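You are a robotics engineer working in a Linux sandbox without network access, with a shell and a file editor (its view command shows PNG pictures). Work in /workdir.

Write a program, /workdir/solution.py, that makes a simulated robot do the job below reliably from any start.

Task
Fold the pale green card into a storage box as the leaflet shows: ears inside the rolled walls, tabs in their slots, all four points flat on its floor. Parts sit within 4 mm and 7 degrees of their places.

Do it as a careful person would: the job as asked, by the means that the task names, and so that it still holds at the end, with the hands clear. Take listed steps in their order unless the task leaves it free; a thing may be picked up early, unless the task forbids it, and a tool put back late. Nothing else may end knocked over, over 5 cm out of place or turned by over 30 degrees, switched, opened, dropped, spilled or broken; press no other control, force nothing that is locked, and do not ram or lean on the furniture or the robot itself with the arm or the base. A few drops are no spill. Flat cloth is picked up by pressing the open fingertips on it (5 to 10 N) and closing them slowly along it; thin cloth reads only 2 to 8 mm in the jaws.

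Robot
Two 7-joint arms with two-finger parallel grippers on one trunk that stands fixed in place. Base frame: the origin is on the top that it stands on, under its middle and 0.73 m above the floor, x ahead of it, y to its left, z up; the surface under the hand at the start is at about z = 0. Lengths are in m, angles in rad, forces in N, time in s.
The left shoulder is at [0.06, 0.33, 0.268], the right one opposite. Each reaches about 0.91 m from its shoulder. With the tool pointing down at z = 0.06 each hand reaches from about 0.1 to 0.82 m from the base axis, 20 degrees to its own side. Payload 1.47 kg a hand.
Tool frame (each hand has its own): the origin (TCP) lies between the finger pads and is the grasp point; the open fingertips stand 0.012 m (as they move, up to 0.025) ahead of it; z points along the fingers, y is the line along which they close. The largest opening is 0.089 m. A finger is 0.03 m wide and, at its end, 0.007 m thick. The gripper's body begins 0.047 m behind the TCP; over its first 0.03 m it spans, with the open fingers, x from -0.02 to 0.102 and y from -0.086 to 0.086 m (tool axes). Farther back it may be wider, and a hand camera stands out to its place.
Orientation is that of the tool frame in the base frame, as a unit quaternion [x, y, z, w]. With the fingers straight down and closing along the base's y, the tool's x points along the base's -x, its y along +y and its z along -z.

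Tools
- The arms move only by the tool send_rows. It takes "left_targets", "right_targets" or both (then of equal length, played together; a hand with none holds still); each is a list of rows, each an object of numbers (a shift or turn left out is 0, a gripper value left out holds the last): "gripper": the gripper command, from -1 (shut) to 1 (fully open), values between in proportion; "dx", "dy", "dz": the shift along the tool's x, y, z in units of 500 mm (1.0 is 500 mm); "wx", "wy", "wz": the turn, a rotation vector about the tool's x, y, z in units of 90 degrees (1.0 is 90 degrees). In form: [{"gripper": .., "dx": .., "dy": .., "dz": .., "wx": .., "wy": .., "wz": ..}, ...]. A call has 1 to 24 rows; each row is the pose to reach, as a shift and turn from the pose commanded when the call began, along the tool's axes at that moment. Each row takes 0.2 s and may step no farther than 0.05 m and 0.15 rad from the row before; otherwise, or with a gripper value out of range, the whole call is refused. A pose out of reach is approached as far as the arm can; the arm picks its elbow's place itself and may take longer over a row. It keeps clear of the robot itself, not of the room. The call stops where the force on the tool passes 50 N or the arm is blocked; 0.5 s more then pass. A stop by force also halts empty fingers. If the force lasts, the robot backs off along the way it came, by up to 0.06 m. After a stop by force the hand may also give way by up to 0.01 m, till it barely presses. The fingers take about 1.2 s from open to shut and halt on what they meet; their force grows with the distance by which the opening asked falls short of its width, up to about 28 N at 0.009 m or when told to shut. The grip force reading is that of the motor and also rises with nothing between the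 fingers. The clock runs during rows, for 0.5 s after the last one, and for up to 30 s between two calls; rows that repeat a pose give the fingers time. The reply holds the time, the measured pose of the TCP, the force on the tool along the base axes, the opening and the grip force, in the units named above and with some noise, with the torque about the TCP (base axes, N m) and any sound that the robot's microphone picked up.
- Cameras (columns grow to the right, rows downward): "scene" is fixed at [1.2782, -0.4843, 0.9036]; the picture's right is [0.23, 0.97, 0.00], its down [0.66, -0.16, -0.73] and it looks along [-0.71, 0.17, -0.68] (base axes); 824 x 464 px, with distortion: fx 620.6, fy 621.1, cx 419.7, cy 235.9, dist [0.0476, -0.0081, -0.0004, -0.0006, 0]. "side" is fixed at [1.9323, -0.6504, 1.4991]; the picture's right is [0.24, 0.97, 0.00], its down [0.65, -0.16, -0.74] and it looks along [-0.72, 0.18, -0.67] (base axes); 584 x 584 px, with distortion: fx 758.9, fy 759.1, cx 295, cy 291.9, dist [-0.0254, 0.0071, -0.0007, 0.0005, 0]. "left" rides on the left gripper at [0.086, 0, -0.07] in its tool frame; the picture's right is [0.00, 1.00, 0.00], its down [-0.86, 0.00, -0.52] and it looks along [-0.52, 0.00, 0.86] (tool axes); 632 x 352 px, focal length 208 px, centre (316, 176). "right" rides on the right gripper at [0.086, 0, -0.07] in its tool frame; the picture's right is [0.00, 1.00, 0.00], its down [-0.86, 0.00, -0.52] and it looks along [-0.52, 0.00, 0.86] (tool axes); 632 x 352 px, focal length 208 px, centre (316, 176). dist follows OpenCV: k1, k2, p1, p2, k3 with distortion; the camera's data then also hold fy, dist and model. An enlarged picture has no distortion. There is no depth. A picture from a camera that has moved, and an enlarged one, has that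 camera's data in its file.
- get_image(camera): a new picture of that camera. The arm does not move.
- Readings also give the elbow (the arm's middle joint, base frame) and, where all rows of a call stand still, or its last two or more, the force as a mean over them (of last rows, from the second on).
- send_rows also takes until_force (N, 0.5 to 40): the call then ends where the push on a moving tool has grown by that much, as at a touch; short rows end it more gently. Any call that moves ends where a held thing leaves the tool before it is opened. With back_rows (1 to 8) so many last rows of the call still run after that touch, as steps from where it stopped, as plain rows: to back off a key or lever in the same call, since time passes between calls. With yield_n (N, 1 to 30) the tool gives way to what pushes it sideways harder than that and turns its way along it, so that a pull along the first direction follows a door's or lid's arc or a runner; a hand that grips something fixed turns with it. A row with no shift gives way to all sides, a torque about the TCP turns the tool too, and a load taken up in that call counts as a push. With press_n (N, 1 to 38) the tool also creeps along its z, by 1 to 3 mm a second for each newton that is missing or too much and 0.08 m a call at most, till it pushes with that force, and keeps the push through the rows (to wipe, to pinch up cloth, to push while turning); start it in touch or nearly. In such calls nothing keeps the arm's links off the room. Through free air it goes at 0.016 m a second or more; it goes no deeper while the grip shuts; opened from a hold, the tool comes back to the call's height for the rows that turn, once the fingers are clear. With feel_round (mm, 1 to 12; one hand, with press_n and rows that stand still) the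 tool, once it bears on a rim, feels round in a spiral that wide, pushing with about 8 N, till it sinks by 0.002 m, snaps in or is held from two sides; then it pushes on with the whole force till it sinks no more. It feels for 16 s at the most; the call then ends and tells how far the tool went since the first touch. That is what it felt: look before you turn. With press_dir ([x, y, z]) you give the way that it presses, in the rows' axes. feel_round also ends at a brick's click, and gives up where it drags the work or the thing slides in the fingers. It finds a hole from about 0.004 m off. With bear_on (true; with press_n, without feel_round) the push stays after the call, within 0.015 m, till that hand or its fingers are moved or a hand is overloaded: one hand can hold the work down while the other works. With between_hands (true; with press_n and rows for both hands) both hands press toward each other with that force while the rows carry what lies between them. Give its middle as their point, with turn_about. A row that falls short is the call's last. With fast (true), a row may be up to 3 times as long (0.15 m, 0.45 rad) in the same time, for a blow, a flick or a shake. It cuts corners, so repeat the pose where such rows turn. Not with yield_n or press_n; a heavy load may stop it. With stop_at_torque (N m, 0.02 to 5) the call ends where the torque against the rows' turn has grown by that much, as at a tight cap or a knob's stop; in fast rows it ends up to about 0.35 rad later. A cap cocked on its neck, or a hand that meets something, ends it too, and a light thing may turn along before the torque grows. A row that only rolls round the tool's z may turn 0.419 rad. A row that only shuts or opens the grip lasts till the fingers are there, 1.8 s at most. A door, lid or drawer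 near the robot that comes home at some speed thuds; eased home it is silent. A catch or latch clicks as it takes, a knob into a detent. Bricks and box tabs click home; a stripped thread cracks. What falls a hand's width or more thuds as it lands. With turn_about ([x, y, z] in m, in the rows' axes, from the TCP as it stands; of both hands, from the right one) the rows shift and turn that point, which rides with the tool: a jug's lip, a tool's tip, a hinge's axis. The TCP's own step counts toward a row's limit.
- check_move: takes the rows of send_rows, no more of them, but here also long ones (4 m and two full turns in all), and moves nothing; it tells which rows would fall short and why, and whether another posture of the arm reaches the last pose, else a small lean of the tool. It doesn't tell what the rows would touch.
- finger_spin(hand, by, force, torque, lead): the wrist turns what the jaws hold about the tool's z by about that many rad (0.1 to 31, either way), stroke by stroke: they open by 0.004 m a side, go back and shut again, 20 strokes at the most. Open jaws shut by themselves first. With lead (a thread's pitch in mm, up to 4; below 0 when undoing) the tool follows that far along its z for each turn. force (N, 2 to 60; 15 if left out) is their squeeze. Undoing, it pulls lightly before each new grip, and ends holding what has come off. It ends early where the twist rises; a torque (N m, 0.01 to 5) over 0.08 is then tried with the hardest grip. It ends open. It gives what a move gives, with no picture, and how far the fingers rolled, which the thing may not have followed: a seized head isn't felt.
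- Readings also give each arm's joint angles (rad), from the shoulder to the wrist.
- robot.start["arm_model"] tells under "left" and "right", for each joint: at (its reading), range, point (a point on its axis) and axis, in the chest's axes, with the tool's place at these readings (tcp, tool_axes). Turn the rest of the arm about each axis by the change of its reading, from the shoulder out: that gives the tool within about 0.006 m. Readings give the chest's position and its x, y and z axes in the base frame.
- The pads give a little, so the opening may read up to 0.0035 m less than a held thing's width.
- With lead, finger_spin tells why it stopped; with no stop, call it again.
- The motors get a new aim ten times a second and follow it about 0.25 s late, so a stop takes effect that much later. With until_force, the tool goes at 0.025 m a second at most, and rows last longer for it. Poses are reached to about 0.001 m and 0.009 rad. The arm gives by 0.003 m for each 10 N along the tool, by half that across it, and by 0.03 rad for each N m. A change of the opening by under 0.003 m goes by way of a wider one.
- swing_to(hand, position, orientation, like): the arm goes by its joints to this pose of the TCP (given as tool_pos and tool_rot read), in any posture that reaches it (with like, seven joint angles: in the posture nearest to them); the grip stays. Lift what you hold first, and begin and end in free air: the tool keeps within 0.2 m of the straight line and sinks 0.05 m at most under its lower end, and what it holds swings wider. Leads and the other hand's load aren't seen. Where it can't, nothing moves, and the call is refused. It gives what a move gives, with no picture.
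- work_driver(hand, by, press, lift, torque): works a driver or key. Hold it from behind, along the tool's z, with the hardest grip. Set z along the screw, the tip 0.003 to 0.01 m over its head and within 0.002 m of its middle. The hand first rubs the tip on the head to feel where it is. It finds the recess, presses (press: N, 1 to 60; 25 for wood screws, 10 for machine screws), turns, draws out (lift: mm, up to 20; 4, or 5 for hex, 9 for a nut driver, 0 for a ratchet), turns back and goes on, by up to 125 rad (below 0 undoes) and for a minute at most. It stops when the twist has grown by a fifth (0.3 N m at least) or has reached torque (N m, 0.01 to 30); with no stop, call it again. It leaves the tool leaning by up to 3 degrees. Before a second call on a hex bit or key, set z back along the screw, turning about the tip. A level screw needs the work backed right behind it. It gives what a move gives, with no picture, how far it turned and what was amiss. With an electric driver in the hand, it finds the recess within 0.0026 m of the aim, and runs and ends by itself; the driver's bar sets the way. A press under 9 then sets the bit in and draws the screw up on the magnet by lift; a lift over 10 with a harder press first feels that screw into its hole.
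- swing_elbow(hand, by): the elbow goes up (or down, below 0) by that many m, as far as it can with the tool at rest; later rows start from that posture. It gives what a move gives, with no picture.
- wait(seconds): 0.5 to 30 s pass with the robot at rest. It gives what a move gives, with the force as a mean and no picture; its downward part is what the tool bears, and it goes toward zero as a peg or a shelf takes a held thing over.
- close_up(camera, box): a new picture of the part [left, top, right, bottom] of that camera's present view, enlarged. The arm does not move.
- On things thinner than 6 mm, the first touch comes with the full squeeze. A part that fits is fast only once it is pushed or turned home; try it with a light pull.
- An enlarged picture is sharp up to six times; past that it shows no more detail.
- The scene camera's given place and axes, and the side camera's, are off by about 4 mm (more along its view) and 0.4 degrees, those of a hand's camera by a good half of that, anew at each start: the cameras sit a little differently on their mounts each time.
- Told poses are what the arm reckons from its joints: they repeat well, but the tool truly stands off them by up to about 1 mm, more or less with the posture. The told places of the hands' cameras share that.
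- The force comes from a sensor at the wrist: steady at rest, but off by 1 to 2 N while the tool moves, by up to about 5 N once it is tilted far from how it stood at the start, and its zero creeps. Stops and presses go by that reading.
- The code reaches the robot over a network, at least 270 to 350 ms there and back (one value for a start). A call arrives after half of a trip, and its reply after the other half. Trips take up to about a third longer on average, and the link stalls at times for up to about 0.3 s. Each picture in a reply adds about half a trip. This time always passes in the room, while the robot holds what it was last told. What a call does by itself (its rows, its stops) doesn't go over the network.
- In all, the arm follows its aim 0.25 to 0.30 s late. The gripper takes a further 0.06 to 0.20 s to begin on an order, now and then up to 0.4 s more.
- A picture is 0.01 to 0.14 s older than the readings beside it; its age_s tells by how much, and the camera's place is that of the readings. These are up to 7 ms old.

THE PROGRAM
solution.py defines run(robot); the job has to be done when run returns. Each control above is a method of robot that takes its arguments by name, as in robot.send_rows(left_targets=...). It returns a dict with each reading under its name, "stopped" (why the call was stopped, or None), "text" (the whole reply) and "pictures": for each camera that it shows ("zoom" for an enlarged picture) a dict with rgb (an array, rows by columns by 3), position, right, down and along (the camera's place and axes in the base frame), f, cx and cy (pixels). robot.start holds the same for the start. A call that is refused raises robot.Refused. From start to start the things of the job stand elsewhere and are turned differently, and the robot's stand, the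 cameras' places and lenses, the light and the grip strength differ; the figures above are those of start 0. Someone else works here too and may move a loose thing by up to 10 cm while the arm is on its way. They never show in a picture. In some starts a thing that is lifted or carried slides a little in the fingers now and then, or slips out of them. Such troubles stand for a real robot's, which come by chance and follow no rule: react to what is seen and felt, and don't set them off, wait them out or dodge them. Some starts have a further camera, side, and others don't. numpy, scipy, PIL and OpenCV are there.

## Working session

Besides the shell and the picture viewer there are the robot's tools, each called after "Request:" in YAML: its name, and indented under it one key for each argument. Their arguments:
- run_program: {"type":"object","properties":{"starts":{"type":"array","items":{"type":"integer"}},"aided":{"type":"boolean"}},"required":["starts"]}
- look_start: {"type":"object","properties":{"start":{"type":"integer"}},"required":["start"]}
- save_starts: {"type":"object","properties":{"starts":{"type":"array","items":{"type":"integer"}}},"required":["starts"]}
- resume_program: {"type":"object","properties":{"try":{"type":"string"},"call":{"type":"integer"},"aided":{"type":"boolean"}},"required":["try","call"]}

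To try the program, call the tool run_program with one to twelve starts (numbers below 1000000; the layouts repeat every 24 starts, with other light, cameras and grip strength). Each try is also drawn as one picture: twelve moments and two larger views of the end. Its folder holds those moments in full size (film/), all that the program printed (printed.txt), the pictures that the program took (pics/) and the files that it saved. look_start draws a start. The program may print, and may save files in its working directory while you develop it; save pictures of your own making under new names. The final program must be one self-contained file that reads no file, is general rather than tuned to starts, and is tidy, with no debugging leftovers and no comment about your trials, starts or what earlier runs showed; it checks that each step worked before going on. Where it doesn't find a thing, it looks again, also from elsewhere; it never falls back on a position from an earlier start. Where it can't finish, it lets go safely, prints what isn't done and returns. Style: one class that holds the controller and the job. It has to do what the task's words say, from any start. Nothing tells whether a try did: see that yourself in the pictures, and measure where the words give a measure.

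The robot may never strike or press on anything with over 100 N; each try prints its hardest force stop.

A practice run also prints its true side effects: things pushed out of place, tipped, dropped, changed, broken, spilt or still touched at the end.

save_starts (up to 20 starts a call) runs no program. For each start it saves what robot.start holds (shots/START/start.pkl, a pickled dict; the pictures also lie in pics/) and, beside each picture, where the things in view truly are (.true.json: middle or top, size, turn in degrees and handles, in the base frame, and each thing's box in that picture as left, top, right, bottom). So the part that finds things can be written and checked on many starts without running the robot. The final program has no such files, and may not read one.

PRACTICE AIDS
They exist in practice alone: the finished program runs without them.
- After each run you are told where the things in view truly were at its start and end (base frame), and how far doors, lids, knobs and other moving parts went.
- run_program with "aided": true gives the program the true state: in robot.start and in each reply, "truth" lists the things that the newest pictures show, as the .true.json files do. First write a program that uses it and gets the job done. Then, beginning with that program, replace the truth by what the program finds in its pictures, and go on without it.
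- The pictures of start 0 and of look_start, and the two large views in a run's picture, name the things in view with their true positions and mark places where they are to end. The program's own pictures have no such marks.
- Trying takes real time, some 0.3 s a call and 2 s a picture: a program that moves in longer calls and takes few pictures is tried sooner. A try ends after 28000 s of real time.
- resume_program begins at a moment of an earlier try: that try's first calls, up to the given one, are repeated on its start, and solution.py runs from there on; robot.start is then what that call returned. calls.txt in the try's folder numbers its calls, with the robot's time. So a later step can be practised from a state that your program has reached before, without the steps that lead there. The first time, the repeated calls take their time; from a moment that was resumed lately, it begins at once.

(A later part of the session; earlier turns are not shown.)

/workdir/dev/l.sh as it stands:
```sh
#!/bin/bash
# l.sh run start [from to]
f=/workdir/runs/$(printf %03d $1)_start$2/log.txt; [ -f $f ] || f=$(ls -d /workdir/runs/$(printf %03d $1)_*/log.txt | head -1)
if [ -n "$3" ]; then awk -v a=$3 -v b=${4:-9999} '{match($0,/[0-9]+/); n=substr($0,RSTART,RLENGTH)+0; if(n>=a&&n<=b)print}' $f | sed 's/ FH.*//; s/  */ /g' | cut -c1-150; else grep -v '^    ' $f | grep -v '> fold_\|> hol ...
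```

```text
truly, parts that move: pale green storage box front point turns from -90 (shut) to 0 (open) degrees: -0 at the start, -123.4 to 89.9 on the way, -88 at the end; pale green storage box right far ear turns from 90 (shut) to 0 (open) degrees: -0 at the start, -0 to 144.9 on the way, 89.4 at the end; pale green storage box back point turns from -90 (shut) to 0 (open) degrees: -0 at the start, -123.2 to 89.7 on the way, -88.2 at the end; pale green storage box back inner wall turns from 90 (shut) to 0 (open) degrees: -0 at the start, -0.1 to 119.5 on the way, 86.5 at the end; pale green storage box front inner wall turns from 90 (shut) to 0 (open) degrees: -0 at the start, -0 to 113.1 on the way, 88.5 at the end; pale green storage box back rim turns from 90 (shut) to 0 (open) degrees: -0 at the start, -0.1 to 94.4 on the way, 92.7 at the end; pale green storage box back wall turns from 90 (shut) to 0 (open) degrees: -0 at the start, -0.3 to 90.2 on the way, 89.4 at the end; pale green storage box front rim turns from 90 (shut) to 0 (open) degrees: -0 at the start, -0.1 to 94.3 on the way, 90.7 at the end
[272] !! fold_flap: a wall does not stand with its tab in the slot
Trouble: a wall does not stand with its tab in the slot
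The box is folded: all four walls stand and their tabs have clicked home.
END 483 l:89,92,87,?,89,89 r:89,93,86,?,?,89 b:89,93,86,? f:89,91,88,? [88. 88. 88. 88.]

start 33: the program ran to its end; ended at 632 s after 300 calls; force stops 0; side effects: none; picture: runs/055_start33/film.png
truly, at the start (base frame, m): pale green storage box middle [0.417, 0.476, 0.01], turned -87.0 degrees; pale green storage box back wall middle [0.497, 0.48, 0.01], turned to -0.0 degrees (shut 90.0, open 0.0); pale green storage box right wall middle [0.421, 0.396, 0.01], turned to -0.0 degrees (shut 90.0, open 0.0); storage box board middle [0.478, 0.42, 0.005], turned -132.0 degrees; pale green storage box right far ear middle [0.493, 0.4, 0.01], turned to -0.0 degrees (shut 90.0, open 0.0); pale green storage box back rim middle [0.525, 0.481, 0.01], turned to -0.0 degrees (shut 90.0, open 0.0); storage box leaflet middle [0.602, 0.309, 0.142], turned -132.0 degrees; pale green storage box right rim middle [0.423, 0.368, 0.01], turned to -0.0 degrees (shut 90.0, open 0.0); pale green storage box left wall middle [0.413, 0.556, 0.01], turned to -0.0 degrees (shut 90.0, open 0.0); pale green storage box left near ear middle [0.485, 0.558, 0.01], turned to -0.0 degrees (shut 90.0, open 0.0); pale green storage box back inner wall middle [0.551, 0.482, 0.01], turned to -0.0 degrees (shut 90.0, open 0.0); pale green storage box front wall middle [0.337, 0.471, 0.01], turned to -0.0 degrees (shut 90.0, open 0.0); pale green storage box right near ear middle [0.349, 0.393, 0.01], turned to -0.0 degrees (shut 90.0, open 0.0); pale green storage box right inner wall middle [0.424, 0.342, 0.01], turned to -0.0 degrees (shut 90.0, open 0.0); pale green storage box left rim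 middle [0.412, 0.583, 0.01], turned to -0.0 degrees (shut 90.0, open 0.0); pale green storage box front rim middle [0.31, 0.47, 0.01], turned to -0.0 degrees (shut 90.0, open 0.0)
truly, at the end (base frame, m): pale green storage box middle [0.382, 0.457, 0.01], turned -177.0 degrees; pale green storage box left rim middle [0.434, 0.46, 0.06], turned to 88.4 degrees (shut 90.0, open 0.0); pale green storage box right rim middle [0.33, 0.454, 0.06], turned to 94.2 degrees (shut 90.0, open 0.0); pale green storage box left inner wall middle [0.431, 0.46, 0.036], turned to 90.7 degrees (shut 90.0, open 0.0); pale green storage box right inner wall middle [0.332, 0.455, 0.036], turned to 85.0 degrees (shut 90.0, open 0.0); pale green storage box left wall middle [0.437, 0.46, 0.035], turned to 90.1 degrees (shut 90.0, open 0.0); pale green storage box right wall middle [0.327, 0.454, 0.035], turned to 90.5 degrees (shut 90.0, open 0.0); pale green storage box left near ear middle [0.42, 0.404, 0.034], turned to 81.6 degrees (shut 90.0, open 0.0); pale green storage box right far ear middle [0.349, 0.401, 0.034], turned to 84.0 degrees (shut 90.0, open 0.0); pale green storage box left far ear middle [0.414, 0.514, 0.034], turned to 83.6 degrees (shut 90.0, open 0.0); pale green storage box back point middle [0.391, 0.284, 0.01], turned to -0.0 degrees (shut -90.0, open 0.0); pale green storage box right near ear middle [0.343, 0.511, 0.034], turned to 81.1 degrees (shut 90.0, open 0.0); pale green storage box back inner wall middle [0.389, 0.324, 0.01], turned to -0.0 degrees (shut 90.0, open 0.0); pale green storage box left point middle [0.415, 0.459, 0.012], turned to -88.5 degrees (shut -90.0, open 0.0); pale green storage box right point middle [0.349, 0.456, 0.012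], turned to -89.6 degrees (shut -90.0, open 0.0); pale green storage box back rim middle [0.387, 0.35, 0.01], turned to -0.0 degrees (shut 90.0, open 0.0)
truly, parts that move: pale green storage box back wall turns from 90 (shut) to 0 (open) degrees: -0 at the start, -0 to 0.5 on the way, 0.1 at the end; pale green storage box right wall turns from 90 (shut) to 0 (open) degrees: -0 at the start, -0.3 to 92.2 on the way, 90.5 at the end; pale green storage box right far ear turns from 90 (shut) to 0 (open) degrees: -0 at the start, -0 to 147.1 on the way, 84 at the end; pale green storage box back rim turns from 90 (shut) to 0 (open) degrees: -0 at the start, -0.1 to -0 on the way, -0 at the end; pale green storage box right rim turns from 90 (shut) to 0 (open) degrees: -0 at the start, -0.1 to 95.2 on the way, 94.2 at the end; pale green storage box left wall turns from 90 (shut) to 0 (open) degrees: -0 at the start, -0.3 to 92.2 on the way, 90.1 at the end; pale green storage box left near ear turns from 90 (shut) to 0 (open) degrees: -0 at the start, -0 to 143.8 on the way, 81.6 at the end; pale green storage box back inner wall turns from 90 (shut) to 0 (open) degrees: -0 at the start, -0 to -0 on the way, -0 at the end
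[242] !! fold_flap: a wall does not stand with its tab in the slot
Trouble: a wall does not stand with its tab in the slot
[293] !! hold: the right arm fell short of its aim (out of reach)
[293] !! fold_flap: the right arm fell short of its aim (out of reach)
Trouble: the right arm fell short of its aim (out of reach)
Trouble: the right arm fell short of its aim (out of reach)
[298] !! hold: the right arm fell short of its aim (out of reach)
[298] !! fold_flap: the right arm fell short of its aim (out of reach)
Trouble: the right arm fell short of its aim (out of reach)
Trouble: the right arm fell short of its aim (out of reach)
Not done: plain wall, plain wall
END 300 l:90,88,91,-88,82,84 r:90,94,85,-90,81,84 [88.  0. 88.  0.]

start 10: the program ran to its end; ended at 981 s after 484 calls; force stops 0; side effects: none; picture: runs/055_start10/film.png
truly, at the start (base frame, m): pale green storage box middle [0.385, 0.438, 0.01], turned -91.0 degrees; pale green storage box left wall middle [0.386, 0.518, 0.01], turned to -0.0 degrees (shut 90.0, open 0.0); storage box leaflet middle [0.558, 0.26, 0.142], turned -136.0 degrees; pale green storage box left rim middle [0.386, 0.545, 0.01], turned to -0.0 degrees (shut 90.0, open 0.0); pale green storage box left inner wall middle [0.386, 0.571, 0.01], turned to -0.0 degrees (shut 90.0, open 0.0); pale green storage box left far ear middle [0.314, 0.518, 0.01], turned to -0.0 degrees (shut 90.0, open 0.0); pale green storage box left near ear middle [0.458, 0.516, 0.01], turned to -0.0 degrees (shut 90.0, open 0.0); pale green storage box left point middle [0.387, 0.612, 0.01], turned to -0.0 degrees (shut -90.0, open 0.0); pale green storage box front wall middle [0.305, 0.439, 0.01], turned to -0.0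 degrees (shut 90.0, open 0.0); pale green storage box back wall middle [0.465, 0.437, 0.01], turned to -0.0 degrees (shut 90.0, open 0.0); pale green storage box front rim middle [0.277, 0.439, 0.01], turned to -0.0 degrees (shut 90.0, open 0.0); pale green storage box back rim middle [0.492, 0.436, 0.01], turned to -0.0 degrees (shut 90.0, open 0.0); pale green storage box front inner wall middle [0.251, 0.439, 0.01], turned to -0.0 degrees (shut 90.0, open 0.0); pale green storage box right wall middle [0.384, 0.358, 0.01], turned to -0.0 degrees (shut 90.0, open 0.0); pale green storage box back inner wall middle [0.519, 0.436, 0.01], turned to -0.0 degrees (shut 90.0, open 0.0); storage box board middle [0.442, 0.379, 0.005], turned -136.0 degrees
truly, at the end (base frame, m): pale green storage box middle [0.349, 0.415, 0.01], turned -3.0 degrees; pale green storage box left rim middle [0.296, 0.418, 0.06], turned to 90.1 degrees (shut 90.0, open 0.0); pale green storage box back rim middle [0.352, 0.468, 0.06], turned to 93.0 degrees (shut 90.0, open 0.0); pale green storage box front rim middle [0.346, 0.362, 0.06], turned to 93.1 degrees (shut 90.0, open 0.0); pale green storage box right rim middle [0.402, 0.412, 0.06], turned to 92.1 degrees (shut 90.0, open 0.0); pale green storage box left inner wall middle [0.299, 0.417, 0.036], turned to 89.1 degrees (shut 90.0, open 0.0); pale green storage box back inner wall middle [0.352, 0.465, 0.036], turned to 86.1 degrees (shut 90.0, open 0.0); pale green storage box right inner wall middle [0.399, 0.412, 0.036], turned to 87.1 degrees (shut 90.0, open 0.0); pale green storage box front inner wall middle [0.346, 0.365, 0.036], turned to 86.0 degrees (shut 90.0, open 0.0); pale green storage box back wall middle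 [0.352, 0.47, 0.035], turned to 89.4 degrees (shut 90.0, open 0.0); pale green storage box left wall middle [0.294, 0.418, 0.035], turned to 89.0 degrees (shut 90.0, open 0.0); pale green storage box front wall middle [0.346, 0.359, 0.035], turned to 89.4 degrees (shut 90.0, open 0.0); pale green storage box right wall middle [0.404, 0.412, 0.035], turned to 89.0 degrees (shut 90.0, open 0.0); pale green storage box left near ear middle [0.316, 0.469, 0.035], turned to 89.4 degrees (shut 90.0, open 0.0); pale green storage box right far ear middle [0.388, 0.466, 0.035], turned to 89.4 degrees (shut 90.0, open 0.0); pale green storage box left far ear middle [0.31, 0.364, 0.035], turned to 89.4 degrees (shut 90.0, open 0.0)
truly, parts that move: pale green storage box left wall turns from 90 (shut) to 0 (open) degrees: -0 at the start, -0.3 to 92.3 on the way, 89 at the end; pale green storage box left rim turns from 90 (shut) to 0 (open) degrees: -0 at the start, -0.2 to 95.6 on the way, 90.1 at the end; pale green storage box left inner wall turns from 90 (shut) to 0 (open) degrees: -0 at the start, -0 to 110.3 on the way, 89.1 at the end; pale green storage box left far ear turns from 90 (shut) to 0 (open) degrees: -0 at the start, -0 to 144.5 on the way, 89.4 at the end; pale green storage box left near ear turns from 90 (shut) to 0 (open) degrees: -0 at the start, -0 to 146.1 on the way, 89.4 at the end; pale green storage box left point turns from -90 (shut) to 0 (open) degrees: -0 at the start, -123.6 to 89.9 on the way, -87.5 at the end; pale green storage box front wall turns from 90 (shut) to 0 (open) degrees: -0 at the start, -0.3 to 90.5 on the way, 89.4 at the end; pale green storage box back wall turns from 90 (shut) to 0 (open) degrees: -0 at the start,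 -0.3 to 90.4 on the way, 89.4 at the end
[327] !! fold_flap: the right arm fell short of its aim (out of reach)
Trouble: the right arm fell short of its aim (out of reach)
[367] !! pinch_point: the point is not between the fingers
[367] !! fold_flap: the point is not between the fingers
Trouble: the point is not between the fingers
[400] !! pinch_point: the left arm fell short of its aim (out of reach)
[400] !! fold_flap: the left arm fell short of its aim (out of reach)
Trouble: the left arm fell short of its aim (out of reach)
The box is folded: all four walls stand and their tabs have clicked home.
END 484 l:89,90,89,?,89,89 r:89,92,87,?,?,89 b:89,93,86,? f:89,93,86,? [88. 88. 88. 88.]

start 35: the program ran to its end; ended at 1009 s after 463 calls; force stops 0; side effects: none; picture: runs/055_start35/film.png
truly, at the start (base frame, m): pale green storage box middle [0.499, -0.318, 0.01], turned -179.0 degrees; storage box leaflet middle [0.326, -0.497, 0.142], turned 136.0 degrees; pale green storage box front point middle [0.496, -0.144, 0.01], turned to -0.0 degrees (shut -90.0, open 0.0); pale green storage box front inner wall middle [0.496, -0.184, 0.01], turned to -0.0 degrees (shut 90.0, open 0.0); pale green storage box back point middle [0.501, -0.492, 0.01], turned to -0.0 degrees (shut -90.0, open 0.0); pale green storage box right far ear middle [0.42, -0.391, 0.01], turned to -0.0 degrees (shut 90.0, open 0.0); pale green storage box back inner wall middle [0.501, -0.452, 0.01], turned to -0.0 degrees (shut 90.0, open 0.0); pale green storage box front rim middle [0.497, -0.211, 0.01], turned to -0.0 degrees (shut 90.0, open 0.0); pale green storage box back rim middle [0.5, -0.426, 0.01], turned to -0.0 degrees (shut 90.0, open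 0.0); storage box board middle [0.441, -0.377, 0.005], turned 136.0 degrees; pale green storage box back wall middle [0.5, -0.398, 0.01], turned to -0.0 degrees (shut 90.0, open 0.0); pale green storage box front wall middle [0.497, -0.238, 0.01], turned to -0.0 degrees (shut 90.0, open 0.0); pale green storage box right inner wall middle [0.365, -0.32, 0.01], turned to -0.0 degrees (shut 90.0, open 0.0); pale green storage box right point middle [0.325, -0.321, 0.01], turned to -0.0 degrees (shut -90.0, open 0.0); pale green storage box right rim middle [0.391, -0.32, 0.01], turned to -0.0 degrees (shut 90.0, open 0.0); pale green storage box right wall middle [0.418, -0.32, 0.01], turned to -0.0 degrees (shut 90.0, open 0.0)
truly, at the end (base frame, m): pale green storage box middle [0.438, -0.24, 0.01], turned -90.0 degrees; pale green storage box back rim middle [0.491, -0.24, 0.06], turned to 92.5 degrees (shut 90.0, open 0.0); pale green storage box right rim middle [0.438, -0.294, 0.06], turned to 92.7 degrees (shut 90.0, open 0.0); pale green storage box left rim middle [0.438, -0.187, 0.06], turned to 92.3 degrees (shut 90.0, open 0.0); pale green storage box front rim middle [0.385, -0.241, 0.06], turned to 92.0 degrees (shut 90.0, open 0.0); pale green storage box back inner wall middle [0.488, -0.24, 0.036], turned to 86.7 degrees (shut 90.0, open 0.0); pale green storage box right inner wall middle [0.438, -0.291, 0.036], turned to 86.5 degrees (shut 90.0, open 0.0); pale green storage box left inner wall middle [0.438, -0.19, 0.036], turned to 86.9 degrees (shut 90.0, open 0.0); pale green storage box front inner wall middle [0.388, -0.241, 0.036], turned to 87.2 degrees (shut 90.0, open 0.0); pale green storage box back wall middle [0.494, -0.24, 0.035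], turned to 89.4 degrees (shut 90.0, open 0.0); pale green storage box right wall middle [0.438, -0.296, 0.035], turned to 89.3 degrees (shut 90.0, open 0.0); pale green storage box left wall middle [0.438, -0.185, 0.035], turned to 88.8 degrees (shut 90.0, open 0.0); pale green storage box front wall middle [0.383, -0.241, 0.035], turned to 89.4 degrees (shut 90.0, open 0.0); pale green storage box left near ear middle [0.491, -0.204, 0.035], turned to 89.4 degrees (shut 90.0, open 0.0); pale green storage box right far ear middle [0.491, -0.276, 0.035], turned to 89.4 degrees (shut 90.0, open 0.0); pale green storage box left far ear middle [0.385, -0.205, 0.035], turned to 89.4 degrees (shut 90.0, open 0.0)
truly, parts that move: pale green storage box front point turns from -90 (shut) to 0 (open) degrees: -0 at the start, -124.6 to 90.1 on the way, -88.2 at the end; pale green storage box front inner wall turns from 90 (shut) to 0 (open) degrees: -0 at the start, -0 to 119.4 on the way, 87.2 at the end; pale green storage box back point turns from -90 (shut) to 0 (open) degrees: -0 at the start, -122.8 to 89.7 on the way, -88.2 at the end; pale green storage box right far ear turns from 90 (shut) to 0 (open) degrees: -0 at the start, -0 to 151.9 on the way, 89.4 at the end; pale green storage box back inner wall turns from 90 (shut) to 0 (open) degrees: -0 at the start, -0 to 126.6 on the way, 86.7 at the end; pale green storage box front rim turns from 90 (shut) to 0 (open) degrees: -0 at the start, -0.1 to 96.2 on the way, 92 at the end; pale green storage box back rim turns from 90 (shut) to 0 (open) degrees: -0 at the start, -0.1 to 94.9 on the way, 92.5 at the end; pale green storage box back wall turns from 90 (shut) to 0 (open) degrees: -0 at the start, -0.3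 to 90.4 on the way, 89.4 at the end
The box is folded: all four walls stand and their tabs have clicked home.
END 463 l:89,92,87,?,89,89 r:89,93,86,?,?,89 b:89,92,87,? f:89,92,87,? [88. 88. 88. 88.]

start 37: the program ran to its end; ended at 463 s after 241 calls; force stops 0; side effects: none; picture: runs/055_start37/film.png
truly, at the start (base frame, m): pale green storage box middle [0.401, 0.444, 0.01], turned -93.0 degrees; pale green storage box front wall middle [0.321, 0.448, 0.01], turned to -0.0 degrees (shut 90.0, open 0.0); pale green storage box front rim middle [0.293, 0.449, 0.01], turned to -0.0 degrees (shut 90.0, open 0.0); pale green storage box right near ear middle [0.325, 0.368, 0.01], turned to -0.0 degrees (shut 90.0, open 0.0); pale green storage box front inner wall middle [0.267, 0.45, 0.01], turned to -0.0 degrees (shut 90.0, open 0.0); pale green storage box right wall middle [0.397, 0.364, 0.01], turned to -0.0 degrees (shut 90.0, open 0.0); pale green storage box left far ear middle [0.333, 0.527, 0.01], turned to -0.0 degrees (shut 90.0, open 0.0); pale green storage box left wall middle [0.405, 0.524, 0.01], turned to -0.0 degrees (shut 90.0, open 0.0); pale green storage box right rim middle [0.395, 0.336, 0.01], turned to -0.0 degrees (shut 90.0, open 0.0); pale green storage box left rim middle [0.406, 0.551, 0.01], turned to -0.0 degrees (shut 90.0, open 0.0); pale green storage box front point middle [0.227, 0.452, 0.01], turned to -0.0 degrees (shut -90.0, open 0.0); pale green storage box back wall middle [0.481, 0.44, 0.01], turned to -0.0 degrees (shut 90.0, open 0.0); storage box board middle [0.456, 0.383, 0.005], turned -138.0 degrees; pale green storage box right inner wall middle [0.394, 0.31, 0.01], turned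 to -0.0 degrees (shut 90.0, open 0.0); pale green storage box right far ear middle [0.469, 0.361, 0.01], turned to -0.0 degrees (shut 90.0, open 0.0); pale green storage box left near ear middle [0.476, 0.519, 0.01], turned to -0.0 degrees (shut 90.0, open 0.0)
truly, at the end (base frame, m): pale green storage box middle [0.4, 0.441, 0.01], turned -94.0 degrees; pale green storage box left point middle [0.402, 0.474, 0.084], turned to -56.9 degrees (shut -90.0, open 0.0); pale green storage box left inner wall middle [0.404, 0.502, 0.062], turned to 60.1 degrees (shut 90.0, open 0.0); pale green storage box left rim middle [0.406, 0.525, 0.053], turned to 50.1 degrees (shut 90.0, open 0.0); pale green storage box left near ear middle [0.459, 0.491, 0.041], turned to 81.3 degrees (shut 90.0, open 0.0); pale green storage box left far ear middle [0.349, 0.498, 0.041], turned to 83.7 degrees (shut 90.0, open 0.0); pale green storage box left wall middle [0.405, 0.511, 0.03], turned to 53.3 degrees (shut 90.0, open 0.0); pale green storage box back wall middle [0.48, 0.436, 0.01], turned to 0.0 degrees (shut 90.0, open 0.0); pale green storage box right wall middle [0.395, 0.361, 0.01], turned to 0.4 degrees (shut 90.0, open 0.0); pale green storage box front wall middle [0.32, 0.446, 0.01], turned to 0.0 degrees (shut 90.0, open 0.0); storage box board middle [0.456, 0.382, 0.005], turned -138.0 degrees; pale green storage box right far ear middle [0.467, 0.357, 0.01], turned to 0.0 degrees (shut 90.0, open 0.0); pale green storage box back rim middle [0.507, 0.434, 0.01], turned to -0.0 degrees (shut 90.0, open 0.0); pale green storage box right rim middle [0.393, 0.334, 0.01], turned to -0.1 degrees (shut 90.0, open 0.0); pale green storage box right near ear middle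 [0.323, 0.366, 0.01], turned to 0.1 degrees (shut 90.0, open 0.0); pale green storage box front rim middle [0.293, 0.448, 0.01], turned to -0.0 degrees (shut 90.0, open 0.0)
truly, parts that move: pale green storage box front wall turns from 90 (shut) to 0 (open) degrees: -0 at the start, -0 to 0.1 on the way, 0 at the end; pale green storage box front rim turns from 90 (shut) to 0 (open) degrees: -0 at the start, -0 to -0 on the way, -0 at the end; pale green storage box right near ear turns from 90 (shut) to 0 (open) degrees: -0 at the start, -0 to 0.1 on the way, 0.1 at the end; pale green storage box front inner wall turns from 90 (shut) to 0 (open) degrees: -0 at the start, -0 to -0 on the way, -0 at the end; pale green storage box right wall turns from 90 (shut) to 0 (open) degrees: -0 at the start, -0 to 0.5 on the way, 0.4 at the end; pale green storage box left far ear turns from 90 (shut) to 0 (open) degrees: -0 at the start, -0 to 147 on the way, 83.7 at the end; pale green storage box left wall turns from 90 (shut) to 0 (open) degrees: -0 at the start, -0.3 to 92.2 on the way, 53.3 at the end; pale green storage box right rim turns from 90 (shut) to 0 (open) degrees: -0 at the start, -0.1 to -0 on the way, -0.1 at the end
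[123] !! fold_flap: a wall does not stand with its tab in the slot
Trouble: a wall does not stand with its tab in the slot
[162] !! fold_flap: a wall does not stand with its tab in the slot
Trouble: a wall does not stand with its tab in the slot
[201] !! fold_flap: a wall does not stand with its tab in the slot
Trouble: a wall does not stand with its tab in the slot
[240] !! fold_flap: a wall does not stand with its tab in the slot
Trouble: a wall does not stand with its tab in the slot
Not done: eared wall, eared wall, plain wall, plain wall
END 241 l:53,50,60,-57,81,84 [58.  0.  0.  0.]

start 43: the program ran to its end; ended at 928 s after 460 calls; force stops 0; side effects: none; picture: runs/055_start43/film.png
truly, at the start (base frame, m): pale green storage box middle [0.367, 0.455, 0.01], turned -89.0 degrees; pale green storage box left near ear middle [0.438, 0.535, 0.01], turned to -0.0 degrees (shut 90.0, open 0.0); pale green storage box back wall middle [0.447, 0.456, 0.01], turned to -0.0 degrees (shut 90.0, open 0.0); pale green storage box back rim middle [0.475, 0.456, 0.01], turned to -0.0 degrees (shut 90.0, open 0.0); pale green storage box left wall middle [0.366, 0.535, 0.01], turned to -0.0 degrees (shut 90.0, open 0.0); pale green storage box back inner wall middle [0.501, 0.456, 0.01], turned to -0.0 degrees (shut 90.0, open 0.0); storage box leaflet middle [0.545, 0.281, 0.142], turned -134.0 degrees; pale green storage box left rim middle [0.366, 0.562, 0.01], turned to -0.0 degrees (shut 90.0, open 0.0); pale green storage box left inner wall middle [0.366, 0.589, 0.01], turned to -0.0 degrees (shut 90.0, open 0.0); storage box board middle [0.426, 0.397, 0.005], turned -134.0 degrees; pale green storage box back point middle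 [0.541, 0.457, 0.01], turned to -0.0 degrees (shut -90.0, open 0.0); pale green storage box right far ear middle [0.44, 0.376, 0.01], turned to -0.0 degrees (shut 90.0, open 0.0); pale green storage box right wall middle [0.368, 0.375, 0.01], turned to -0.0 degrees (shut 90.0, open 0.0); pale green storage box left far ear middle [0.294, 0.534, 0.01], turned to -0.0 degrees (shut 90.0, open 0.0); pale green storage box front wall middle [0.287, 0.454, 0.01], turned to -0.0 degrees (shut 90.0, open 0.0); pale green storage box left point middle [0.365, 0.629, 0.01], turned to -0.0 degrees (shut -90.0, open 0.0)
truly, at the end (base frame, m): pale green storage box middle [0.333, 0.437, 0.01], turned 1.0 degrees; pale green storage box right rim middle [0.386, 0.437, 0.06], turned to 90.3 degrees (shut 90.0, open 0.0); pale green storage box back rim middle [0.332, 0.49, 0.06], turned to 93.3 degrees (shut 90.0, open 0.0); pale green storage box front rim middle [0.333, 0.384, 0.06], turned to 94.3 degrees (shut 90.0, open 0.0); pale green storage box left rim middle [0.28, 0.436, 0.06], turned to 89.8 degrees (shut 90.0, open 0.0); pale green storage box right inner wall middle [0.383, 0.437, 0.036], turned to 88.9 degrees (shut 90.0, open 0.0); pale green storage box left inner wall middle [0.283, 0.436, 0.036], turned to 89.3 degrees (shut 90.0, open 0.0); pale green storage box back inner wall middle [0.332, 0.487, 0.036], turned to 85.9 degrees (shut 90.0, open 0.0); pale green storage box front inner wall middle [0.333, 0.387, 0.036], turned to 84.8 degrees (shut 90.0, open 0.0); pale green storage box right wall middle [0.388, 0.437, 0.035], turned to 89.2 degrees (shut 90.0, open 0.0); pale green storage box back wall middle [0.332, 0.492, 0.035], turned to 89.4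 degrees (shut 90.0, open 0.0); pale green storage box front wall middle [0.333, 0.382, 0.035], turned to 89.4 degrees (shut 90.0, open 0.0); pale green storage box left wall middle [0.278, 0.436, 0.035], turned to 89.2 degrees (shut 90.0, open 0.0); pale green storage box right far ear middle [0.368, 0.49, 0.035], turned to 89.4 degrees (shut 90.0, open 0.0); pale green storage box right near ear middle [0.369, 0.384, 0.035], turned to 89.4 degrees (shut 90.0, open 0.0); pale green storage box left near ear middle [0.296, 0.489, 0.035], turned to 89.4 degrees (shut 90.0, open 0.0)
truly, parts that move: pale green storage box left near ear turns from 90 (shut) to 0 (open) degrees: -0 at the start, -0 to 143 on the way, 89.4 at the end; pale green storage box back wall turns from 90 (shut) to 0 (open) degrees: -0 at the start, -0.3 to 90.5 on the way, 89.4 at the end; pale green storage box back rim turns from 90 (shut) to 0 (open) degrees: -0 at the start, -0.1 to 96.2 on the way, 93.3 at the end; pale green storage box left wall turns from 90 (shut) to 0 (open) degrees: -0 at the start, -0.3 to 92.3 on the way, 89.2 at the end; pale green storage box back inner wall turns from 90 (shut) to 0 (open) degrees: -0 at the start, -0 to 130.1 on the way, 85.9 at the end; pale green storage box left rim turns from 90 (shut) to 0 (open) degrees: -0 at the start, -0.1 to 95.6 on the way, 89.8 at the end; pale green storage box left inner wall turns from 90 (shut) to 0 (open) degrees: -0 at the start, -0 to 105.5 on the way, 89.3 at the end; pale green storage box back point turns from -90 (shut) to 0 (open) degrees: -0 at the start, -123.3 to 89.8 on the way, -88.3 at the end
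[119] !! fold_flap: the right arm fell short of its aim (out of reach)
Trouble: the right arm fell short of its aim (out of reach)
[291] !! fold_flap: the right arm fell short of its aim (out of reach)
Trouble: the right arm fell short of its aim (out of reach)
[371] !! fold_flap: the right arm fell short of its aim (out of reach)
Trouble: the right arm fell short of its aim (out of reach)
The box is folded: all four walls stand and their tabs have clicked home.
END 460 l:89,90,89,?,89,? r:89,90,89,?,89,89 b:89,93,86,? f:89,94,85,? [88. 88. 88. 88.]

start 46: the program ran to its end; ended at 961 s after 479 calls; force stops 0; side effects: none; picture: runs/055_start46/film.png
truly, at the start (base frame, m): pale green storage box middle [0.555, -0.271, 0.01], turned -3.0 degrees; storage box leaflet middle [0.372, -0.496, 0.142], turned 135.0 degrees; storage box board middle [0.49, -0.379, 0.005], turned 135.0 degrees; pale green storage box left far ear middle [0.473, -0.34, 0.01], turned to -0.0 degrees (shut 90.0, open 0.0); pale green storage box front point middle [0.548, -0.445, 0.01], turned to -0.0 degrees (shut -90.0, open 0.0); pale green storage box front inner wall middle [0.549, -0.405, 0.01], turned to -0.0 degrees (shut 90.0, open 0.0); pale green storage box front rim middle [0.55, -0.379, 0.01], turned to -0.0 degrees (shut 90.0, open 0.0); pale green storage box back point middle [0.563, -0.098, 0.01], turned to -0.0 degrees (shut -90.0, open 0.0); pale green storage box front wall middle [0.552, -0.351, 0.01], turned to -0.0 degrees (shut 90.0, open 0.0); pale green storage box left point middle [0.381, -0.264, 0.01], turned to -0.0 degrees (shut -90.0, open 0.0); pale green storage box left inner wall middle [0.422, -0.265, 0.01], turned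 to 0.0 degrees (shut 90.0, open 0.0); pale green storage box left rim middle [0.448, -0.266, 0.01], turned to -0.0 degrees (shut 90.0, open 0.0); pale green storage box left wall middle [0.475, -0.268, 0.01], turned to -0.0 degrees (shut 90.0, open 0.0); pale green storage box back inner wall middle [0.561, -0.137, 0.01], turned to -0.0 degrees (shut 90.0, open 0.0); pale green storage box back rim middle [0.56, -0.164, 0.01], turned to -0.0 degrees (shut 90.0, open 0.0); pale green storage box left near ear middle [0.479, -0.196, 0.01], turned to -0.0 degrees (shut 90.0, open 0.0)
truly, at the end (base frame, m): pale green storage box middle [0.475, -0.225, 0.01], turned 88.0 degrees; pale green storage box front rim middle [0.528, -0.227, 0.06], turned to 92.9 degrees (shut 90.0, open 0.0); pale green storage box left rim middle [0.473, -0.278, 0.06], turned to 91.7 degrees (shut 90.0, open 0.0); pale green storage box back rim middle [0.422, -0.223, 0.06], turned to 92.2 degrees (shut 90.0, open 0.0); pale green storage box right rim middle [0.477, -0.171, 0.06], turned to 92.5 degrees (shut 90.0, open 0.0); pale green storage box left inner wall middle [0.473, -0.275, 0.036], turned to 87.5 degrees (shut 90.0, open 0.0); pale green storage box front inner wall middle [0.525, -0.227, 0.036], turned to 86.2 degrees (shut 90.0, open 0.0); pale green storage box right inner wall middle [0.477, -0.174, 0.036], turned to 86.7 degrees (shut 90.0, open 0.0); pale green storage box back inner wall middle [0.425, -0.223, 0.036], turned to 87.0 degrees (shut 90.0, open 0.0); pale green storage box front wall middle [0.53, -0.227, 0.035], turned to 89.4 degrees (shut 90.0, open 0.0); pale green storage box left wall middle [0.473, -0.28, 0.035], turned to 88.8 degrees (shut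 90.0, open 0.0); pale green storage box back wall middle [0.42, -0.223, 0.035], turned to 89.4 degrees (shut 90.0, open 0.0); pale green storage box right wall middle [0.477, -0.169, 0.035], turned to 88.8 degrees (shut 90.0, open 0.0); pale green storage box left far ear middle [0.526, -0.263, 0.035], turned to 89.4 degrees (shut 90.0, open 0.0); pale green storage box right near ear middle [0.529, -0.191, 0.035], turned to 89.4 degrees (shut 90.0, open 0.0); pale green storage box left near ear middle [0.421, -0.259, 0.035], turned to 89.4 degrees (shut 90.0, open 0.0)
truly, parts that move: pale green storage box left far ear turns from 90 (shut) to 0 (open) degrees: -0 at the start, -0.1 to 144.6 on the way, 89.4 at the end; pale green storage box front point turns from -90 (shut) to 0 (open) degrees: -0 at the start, -121.9 to 89.8 on the way, -88.2 at the end; pale green storage box front inner wall turns from 90 (shut) to 0 (open) degrees: -0 at the start, -0.1 to 114.4 on the way, 86.2 at the end; pale green storage box front rim turns from 90 (shut) to 0 (open) degrees: -0 at the start, -0.3 to 94.6 on the way, 92.9 at the end; pale green storage box back point turns from -90 (shut) to 0 (open) degrees: -0 at the start, -123.5 to 89.9 on the way, -88.2 at the end; pale green storage box front wall turns from 90 (shut) to 0 (open) degrees: -0 at the start, -0.3 to 90.2 on the way, 89.4 at the end; pale green storage box left point turns from -90 (shut) to 0 (open) degrees: -0 at the start, -124.8 to 90.3 on the way, -87.5 at the end; pale green storage box left inner wall turns from 90 (shut) to 0 (open) degrees: 0 at the start, 0 to 102.2 on the way, 87.5 at the end
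[391] !! pinch_point: the right arm fell short of its aim (out of reach)
[391] !! fold_flap: the right arm fell short of its aim (out of reach)
Trouble: the right arm fell short of its aim (out of reach)
The box is folded: all four walls stand and their tabs have clicked home.
END 479 l:89,92,88,?,89,89 r:89,92,87,?,89,? b:89,92,87,? f:89,93,86,? [88. 88. 88. 88.]

start 47: the program ran to its end; ended at 983 s after 467 calls; force stops 0; side effects: none; picture: runs/055_start47/film.png
truly, at the start (base frame, m): pale green storage box middle [0.38, 0.469, 0.01], turned -91.0 degrees; pale green storage box left wall middle [0.381, 0.549, 0.01], turned to -0.0 degrees (shut 90.0, open 0.0); pale green storage box left rim middle [0.381, 0.577, 0.01], turned to -0.0 degrees (shut 90.0, open 0.0); pale green storage box left near ear middle [0.453, 0.548, 0.01], turned to -0.0 degrees (shut 90.0, open 0.0); pale green storage box back wall middle [0.46, 0.468, 0.01], turned to -0.0 degrees (shut 90.0, open 0.0); pale green storage box left far ear middle [0.309, 0.55, 0.01], turned to -0.0 degrees (shut 90.0, open 0.0); pale green storage box left inner wall middle [0.381, 0.603, 0.01], turned to -0.0 degrees (shut 90.0, open 0.0); pale green storage box front wall middle [0.3, 0.47, 0.01], turned to -0.0 degrees (shut 90.0, open 0.0); pale green storage box back rim middle [0.487, 0.468, 0.01], turned to -0.0 degrees (shut 90.0, open 0.0); pale green storage box right wall middle [0.379, 0.389, 0.01], turned to -0.0 degrees (shut 90.0, open 0.0); storage box board middle [0.437, 0.41, 0.005], turned -136.0 degrees; pale green storage box front rim middle [0.272, 0.471, 0.01], turned to -0.0 degrees (shut 90.0, open 0.0); pale green storage box back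 inner wall middle [0.514, 0.468, 0.01], turned to -0.0 degrees (shut 90.0, open 0.0); pale green storage box right far ear middle [0.451, 0.389, 0.01], turned to -0.0 degrees (shut 90.0, open 0.0); pale green storage box left point middle [0.382, 0.643, 0.01], turned to -0.0 degrees (shut -90.0, open 0.0); pale green storage box right near ear middle [0.307, 0.391, 0.01], turned to -0.0 degrees (shut 90.0, open 0.0)
truly, at the end (base frame, m): pale green storage box middle [0.35, 0.451, 0.01], turned -1.0 degrees; pale green storage box back rim middle [0.351, 0.504, 0.06], turned to 92.8 degrees (shut 90.0, open 0.0); pale green storage box left rim middle [0.297, 0.452, 0.06], turned to 90.5 degrees (shut 90.0, open 0.0); pale green storage box right rim middle [0.403, 0.45, 0.06], turned to 91.2 degrees (shut 90.0, open 0.0); pale green storage box front rim middle [0.349, 0.398, 0.06], turned to 93.8 degrees (shut 90.0, open 0.0); pale green storage box left inner wall middle [0.3, 0.452, 0.036], turned to 88.7 degrees (shut 90.0, open 0.0); pale green storage box back inner wall middle [0.351, 0.501, 0.036], turned to 86.4 degrees (shut 90.0, open 0.0); pale green storage box right inner wall middle [0.4, 0.45, 0.036], turned to 88.0 degrees (shut 90.0, open 0.0); pale green storage box front inner wall middle [0.349, 0.401, 0.036], turned to 85.4 degrees (shut 90.0, open 0.0); pale green storage box back wall middle [0.351, 0.506, 0.035], turned to 89.4 degrees (shut 90.0, open 0.0); pale green storage box left wall middle [0.294, 0.452, 0.035], turned to 89.1 degrees (shut 90.0, open 0.0); pale green storage box right wall middle [0.405, 0.45, 0.035], turned to 89.2 degrees (shut 90.0, open 0.0); pale green storage box front wall middle [0.349, 0.395, 0.035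], turned to 89.4 degrees (shut 90.0, open 0.0); pale green storage box left near ear middle [0.315, 0.504, 0.035], turned to 89.4 degrees (shut 90.0, open 0.0); pale green storage box right far ear middle [0.387, 0.503, 0.035], turned to 89.4 degrees (shut 90.0, open 0.0); pale green storage box left far ear middle [0.313, 0.399, 0.035], turned to 89.4 degrees (shut 90.0, open 0.0)
truly, parts that move: pale green storage box left wall turns from 90 (shut) to 0 (open) degrees: -0 at the start, -0.3 to 92.3 on the way, 89.1 at the end; pale green storage box left rim turns from 90 (shut) to 0 (open) degrees: -0 at the start, -0.1 to 95.9 on the way, 90.5 at the end; pale green storage box left near ear turns from 90 (shut) to 0 (open) degrees: -0 at the start, -0 to 147.2 on the way, 89.4 at the end; pale green storage box back wall turns from 90 (shut) to 0 (open) degrees: -0 at the start, -0.3 to 90.5 on the way, 89.4 at the end; pale green storage box left far ear turns from 90 (shut) to 0 (open) degrees: -0 at the start, -0 to 145 on the way, 89.4 at the end; pale green storage box left inner wall turns from 90 (shut) to 0 (open) degrees: -0 at the start, -0 to 114.6 on the way, 88.7 at the end; pale green storage box front wall turns from 90 (shut) to 0 (open) degrees: -0 at the start, -0.3 to 90.5 on the way, 89.4 at the end; pale green storage box back rim turns from 90 (shut) to 0 (open) degrees: -0 at the start, -0.1 to 95.4 on the way, 92.8 at the end
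[297] !! fold_flap: the right arm fell short of its aim (out of reach)
Trouble: the right arm fell short of its aim (out of reach)
[378] !! fold_flap: the right arm fell short of its aim (out of reach)
Trouble: the right arm fell short of its aim (out of reach)
The box is folded: all four walls stand and their tabs have clicked home.
END 467 l:89,90,89,?,89,89 r:89,91,88,?,?,89 b:89,93,86,? f:89,94,85,? [88. 88. 88. 88.]
```

```bash
cd /workdir && rm -rf bak/055 && cp -r src bak/055; python dev/walls.py 55 37 33 32 10 | cut -c1-170
```

```text
== 10 
   l  <d 7.4 10> 29,18 21,84 19,60 |R 28,86 63,110 K 95,86 <seat 3.6 16> 95,86 <seat 2.6 25> 96,84 95,84
   r  <d 9.2 7> 29,15 26,79 23,56 18,42 |R 36,79 75,94 73,104 <seat 5.2 19> 73,104 K <seat 2.9 20> 97,84 96,84
   f  <d 9.1 5> 26,16 28,76 24,55 |R 34,80 52,120 K 84,96 <seat 3.9 17> 94,86 <seat 2.0 21> 96,85 94,86
     
    [367] !! pinch_point: the point is not between the fingers
     
    [400] !! pinch_point: the left arm fell short of its aim (out of reach)
   b  <d 8.0 6> 23,15 30,73 25,54 |R 35,80 55,118 K 82,99 <seat 3.6 19> 94,86 <seat 2.8 27> 96,85 93,86
   END 484 l:89,90,89,?,89,89 r:89,92,87,?,?,89 b:89,93,86,? f:89,93,86,? [88. 88. 88. 88.]
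== 32 
   l  <d 8.7 5> 28,19 18,88 19,62 |R 27,86 50,122 72,110 <seat 4.7 16> 73,110 K <seat 3.1 16> 100,82 96,83
   r  <d 8.8 5> 29,15 23,83 22,57 19,44 |R 19,44 35,80 75,94 74,103 <seat 5.2 18> 75,103 <seat 4.9 25> 74,102 68,99
   r  |R 68,99 82,90 K 86,96 <seat 3.0 17> 96,85 <seat 3.4 21> 97,84 96,85
   f  <d 7.4 5> 26,16 28,75 25,55 |R 36,77 59,113 K 82,98 <seat 4.3 19> 83,97 <seat 3.5 20> 92,89 94,86 93,86
   b  <d 5.6 5> 23,16 29,73 25,55 |R 36,81 56,120 K 83,98 <seat 3.9 16> 90,91 <seat 3.3 21> 94,87 94,86 93,86
   END 483 l:89,92,87,?,89,89 r:89,93,86,?,?,89 b:89,93,86,? f:89,91,88,? [88. 88. 88. 88.]
== 33 
   l  <d 9.2 5> 31,16 22,85 21,59 |R 31,84 70,103 72,104 <seat 5.5 19> 72,105 K <seat 2.0 18> 95,85 94,85
   r  <d 8.3 8> 28,15 20,84 20,61 16,45 |R 16,45 32,83 66,104 70,105 <seat 5.4 22> 70,105 <seat 4.8 29> 70,107 62,106
   r  |R 62,105 75,94 h K 81,100 <seat 3.8 19> 93,88 <seat 1.9 28> 95,84 94,85
     
    [293] !! hold: the right arm fell short of its aim (out of reach)
     
    [298] !! hold: the right arm fell short of its aim (out of reach)
   END 300 l:90,88,91,-88,82,84 r:90,94,85,-90,81,84 [88.  0. 88.  0.]
== 37 
   l  <d 11.5 6> 30,16 22,81 21,58 |R 31,83 70,102 73,103 <seat 6.0 18> 73,104 <seat 5.2 23> 77,99 77,100 45,61
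   l  |R 53,71 83,83 73,104 <seat 5.6 18> 73,105 <seat 5.1 22> 76,102 48,60
   l  |R 57,70 85,80 73,105 <seat 5.5 17> 73,105 <seat 4.9 23> 76,102 49,60
   l  |R 59,71 85,78 73,104 <seat 5.7 18> 73,104 <seat 5.5 24> 79,96 79,97 50,60
   END 241 l:53,50,60,-57,81,84 [58.  0.  0.  0.]
```

```bash
cd /workdir && for s in 33 10 43 46 47; do echo "== $s"; grep -B2 -A0 '!! ' runs/055_start$s/log.txt | grep -v 'fold_flap: \|^--' | sed 's/  */ /g; s/ FH.* q / q /' | cut -c1-260; done
```

```text
== 33
 [241] l tip [ 0.1 -0.4 190.9] err [ 0.3 -0.6 -0.1] F [-0. -0.5 0.1] o 0.0 q [ 0.7 0.4 1.2 -0.7]
[242 t525] look q[0.95, 0.95] [88. 0. 89. 0.] card [ 35.9 -97.1 44.1] err [ 0.3 -1.3 -0.3] l:88,89,90,-87,82,84 r:90,62,106,-73,81,84
[292] > hold [1]
 <293> right hand out of reach, approached as far as the arm can: row 7 (row 7: the arm would meet the other arm; short by 0.025 m and 0.035 rad)
[293] !! hold: the right arm fell short of its aim (out of reach)
[297] > hold [1]
 <298> right hand out of reach, approached as far as the arm can: row 1 (row 1: the arm would meet the other arm; short by 0.032 m and 0.052 rad)
[298] !! hold: the right arm fell short of its aim (out of reach)
== 10
 [326] r tip [-28.4 51.8 86.2] err [ -4.4 -0.9 -13.9] F [-1.1 -1.5 -0.4] o 0.0 q [ 0.1 -1. -0. -0.7]
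 <327> right hand out of reach, approached as far as the arm can: row 4 (row 4: the arm would meet the other arm; short by 0.004 m and 0.0 rad)
 [366] l tip [128.4 -0.4 13. ] err [-0.2 -0.3 -0.1] F [-0.2 0.9 0.4] o 60.5 q [-0. 0. 0.5 -0.7]
 [367] l tip [157.1 -0.3 12.5] err [ 0.2 -0.2 -0.5] F [-0.5 0.6 0.2] o 0.0 q [-0. 0. 0.5 -0.7]
[367] !! pinch_point: the point is not between the fingers
 [398] l tip [175.8 1.1 5.5] err [-0. 1.1 -0.4] F [-0.4 0.7 0.4] o 59.7 q [ 0.1 -0. 0.5 -0.7]
 [399] l tip [146.8 -3.7 33.7] err [17.1 -3.3 19.1] F [21.4 9.5 27.9] o 67.1 q [ 0.1 -0.1 0.5 -0.6]
[400] !! pinch_point: the left arm fell short of its aim (out of reach)
== 43
 [118] r tip [-35.8 19.6 83.2] err [-0.1 0.6 -0.6] F [ 0.3 0.4 -0.2] o 0.0 q [ 0.1 -0.5 0. -1.2]
 <119> right hand out of reach, approached as far as the arm can: row 6 (row 6: the arm would meet the other arm; short by 0.039 m and 0.052 rad)
 [290] r tip [-46.6 23.5 85.6] err [ -2.7 1.4 -13.5] F [ 0.5 1.1 -0.3] o 0.0 q [ 0. -0.7 -0.1 -1. ]
 <291> right hand out of reach, approached as far as the arm can: row 4 (row 4: the arm would meet the other arm; short by 0.009 m and 0.017 rad)
 [370] r tip [-28.8 51.2 87.3] err [ -3.5 -1.3 -12.9] F [ 0.5 0.8 -0.1] o 0.0 q [ 0.1 -0.7 -0. -1. ]
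 <371> right hand out of reach, approached as far as the arm can: row 5 (row 5: the arm would meet the other arm; short by 0.032 m and 0.052 rad)
== 46
 [389] r tip [176.1 -0.1 6.5] err [ 0.1 -0.1 0.6] F [0.5 0.2 0.6] o 59.6 q [-0.4 0.3 0.8 1.6]
 [390] r tip [145.3 0.1 36.2] err [15.5 -0.1 22.3] F [13.3 -0.4 23.2] o 63.9 q [-0.4 0.3 0.7 1.6]
[391] !! pinch_point: the right arm fell short of its aim (out of reach)
== 47
 [296] r tip [-46.1 22.9 84.4] err [ -2.9 1.5 -14.4] F [-0.1 0.4 -0.9] o 0.0 q [ 0.1 -0.5 -0. -1.2]
 <297> right hand out of reach, approached as far as the arm can: row 5 (row 5: the arm would meet the other arm; short by 0.014 m and 0.017 rad)
 [377] r tip [-27.1 51.1 85.9] err [ -4.5 -1.2 -13.8] F [-0. 0.7 -0.2] o 0.0 q [ 0.1 -0.6 0. -1.1]
 <378> right hand out of reach, approached as far as the arm can: row 5 (row 5: the arm would meet the other arm; short by 0.022 m and 0.035 rad)
```

```bash
cd /workdir && f(){ dev/l.sh 55 $1 $2 $3 | sed -E 's/ err \[[^]]*\]//' | cut -c1-${4:-130}; }; echo 37; f 37 108 122; echo 46; f 46 374 391; echo 10; f 10 350 367; f 10 385 400
```

```text
37
 [108] snap l:89,73,104,-84,82,84
 [109] l tip [53.2 -0.6 6.4] F [-0.3 -0. 1.5] o 11.6
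 [110] l tip [53.4 -0.8 5.2] F [-3.6 8.4 23.4] o 12.4
 [111] snap l:87,77,99,-80,81,84
 [112] l tip [53.3 -0.9 5.1] F [-3.6 8.2 23.2] o 12.4
 [113] snap l:87,77,100,-81,81,84
 [114] l tip [57.9 0.2 99.9] F [ 0.1 -0.3 0.1] o 45.1
 [115] snap l:56,45,61,-54,81,84
 [116] l tip [ 56.9 1. 157.3] F [-0. 0.2 -0.1] o 45.1
 [117] r tip [-35.3 18.1 36.5] F [-0.2 0.3 -0.3] o 0.0
 [118] r tip [-36. 18.8 83.8] F [-0.4 0.2 -0.6] o 0.0
 [119] r tip [-406.6 165.8 184.9] F [-0.5 -0. -0.4] o 0.0
 [120] r tip [-407.1 164.6 185. ] F [-0.3 -0. -0.5] o 0.0
 [121] l tip [ -0.1 0.5 190.4] F [-0. 0.1 0.1] o 0.0
 [122] l tip [ -0.6 -0.2 190.3] F [0.2 0.2 0.2] o 0.0
46
[374 t764] look q[0.92] [88. 88. 88. 0.] card [115.5 -99.3 -44.4] l:90,92,87,-89,89,? r:89,93,86,-88,83,89 b:90,92,87,-88
[374] > pinch_point [3]
 [375] r tip [225.6 3.8 59.7] F [0.5 0.3 0.7] o 0.0
 [376] r tip [225.6 3.8 59.7] F [0.5 0.1 0.7] o 0.0
 <377> right hand out of reach, approached as far as the arm can: row 1
 [378] r tip [224.6 3.7 5.6] F [0.1 0.3 0.5] o 0.0
 [379] r tip [224.9 3.8 -0.2] F [0.2 0.3 0.8] o 0.0
 [380] r tip [220.9 3.4 -0.1] F [0.4 0.3 0.9] o 0.0
 [381] r tip [218.7 3.5 0. ] F [0.4 0.2 0.6] o 0.0
 [382] r tip [217.9 3.6 0.2] F [ 1.3 -0.2 0.6] o 0.0
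 [383] r tip [217.8 3.6 -0.1] F [3.2 0.1 1. ] o 0.0
[383] edge [202.7 -0.2]
 [384] r tip [207.5 3.5 38.6] F [ 4.9 -0.2 2.1] o 0.0
 [385] r tip [221.7 3.8 24.6] F [0.6 0.2 0.5] o 0.0
 [386] r tip [221.8 3.4 46.3] F [0.4 0.3 0.8] o 0.0
 [387] r tip [179. 0. 49.3] F [0.4 0.2 0.6] o 59.6
 [388] r tip [179.2 0. 50.4] F [0.3 0.3 0.5] o 59.6
 [389] r tip [176.1 -0.1 6.5] F [0.5 0.2 0.6] o 59.6
 [390] r tip [145.3 0.1 36.2] F [13.3 -0.4 23.2] o 63.9
[391] !! pinch_point: the right arm fell short of its aim (out of reach)
[391] !! fold_flap: the right arm fell short of its aim (out of reach)
10
[350 t722] look q[0.91] [88. 88. 88. 0.] card [ 36.1 -98. -44.6] l:89,90,89,-88,83,91 r:89,92,87,-88,90,? f:90,93,86,-90
[350] > pinch_point [3]
 [351] l tip [224.6 3.4 60. ] F [-0.2 0.7 -0.4] o 0.0
 [352] l tip [225.7 3.2 60.5] F [ 0.1 0.8 -0.3] o 0.0
 [353] l tip [225.3 3.4 5.2] F [-0.5 0.9 0. ] o 0.0
 [354] l tip [224.9 3.4 0. ] F [-0.4 0.7 0.2] o 0.0
 [355] l tip [221.1 3.7 0.2] F [-0.5 0.5 0.1] o 0.0
 [356] l tip [218.3 3. 0. ] F [-0.3 0.7 0.2] o 0.0
 [357] l tip [217.9 3.1 -0.1] F [ 1. -0.1 1.8] o 0.0
 [358] l tip [217.3 3.7 0.1] F [1.5 0.3 0.2] o 0.0
 [359] l tip [217.2 3.4 0.4] F [2.9 0.9 0. ] o 0.0
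[359] edge [202.2 0. ]
 [360] l tip [207.7 3.6 37.6] F [4.7 1.9 2. ] o 0.0
 [361] l tip [221. 3.8 24.9] F [-0.4 0.9 0.4] o 0.0
 [362] l tip [221.1 3.5 46. ] F [-0.4 0.8 0.4] o 0.0
 [363] l tip [178.9 -0.3 50. ] F [-0.3 0.9 0.2] o 60.5
 [364] l tip [179.1 -0.3 50.1] F [-0.4 1. 0.3] o 60.5
 [365] l tip [176.3 -0.3 6.1] F [-0. 0.7 0.1] o 60.5
 [366] l tip [128.4 -0.4 13. ] F [-0.2 0.9 0.4] o 60.5
 [367] l tip [157.1 -0.3 12.5] F [-0.5 0.6 0.2] o 0.0
[367] !! pinch_point: the point is not between the fingers
[367] !! fold_flap: the point is not between the fingers
 [385] l tip [225.5 3.1 60.6] F [-0.5 0.6 0. ] o 0.0
 [386] l tip [225.2 3.8 6.2] F [-0.7 0.6 0.4] o 0.0
 [387] l tip [226. 3.3 0. ] F [-0.2 0.7 0.2] o 0.0
 [388] l tip [221.5 3.2 0. ] F [-1.3 0.9 1.7] o 0.0
 [389] l tip [219.2 3.1 0.3] F [-0.4 0.8 0.6] o 0.0
 [390] l tip [218.2 3.3 0.4] F [-0.4 0.6 0.3] o 0.0
 [391] l tip [217.8 3.5 0.1] F [0.7 0.2 1.5] o 0.0
 [392] l tip [217.1 3.2 0.1] F [1.5 1.7 0.1] o 0.0
[392] edge [201.9 0. ]
 [393] l tip [206.3 3.3 37.8] F [3.5 1.1 1.6] o 0.0
 [394] l tip [221.3 3.4 24.8] F [-0.6 0.6 0.2] o 0.0
 [395] l tip [221.6 3.8 47. ] F [-0.4 0.6 0.3] o 0.0
 [396] l tip [179.5 -0.5 50.3] F [-0.3 0.8 0.2] o 59.7
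 [397] l tip [178.5 -0.2 49.5] F [-0.4 0.6 0. ] o 59.7
 [398] l tip [175.8 1.1 5.5] F [-0.4 0.7 0.4] o 59.7
 [399] l tip [146.8 -3.7 33.7] F [21.4 9.5 27.9] o 67.1
[400] !! pinch_point: the left arm fell short of its aim (out of reach)
[400] !! fold_flap: the left arm fell short of its aim (out of reach)
```

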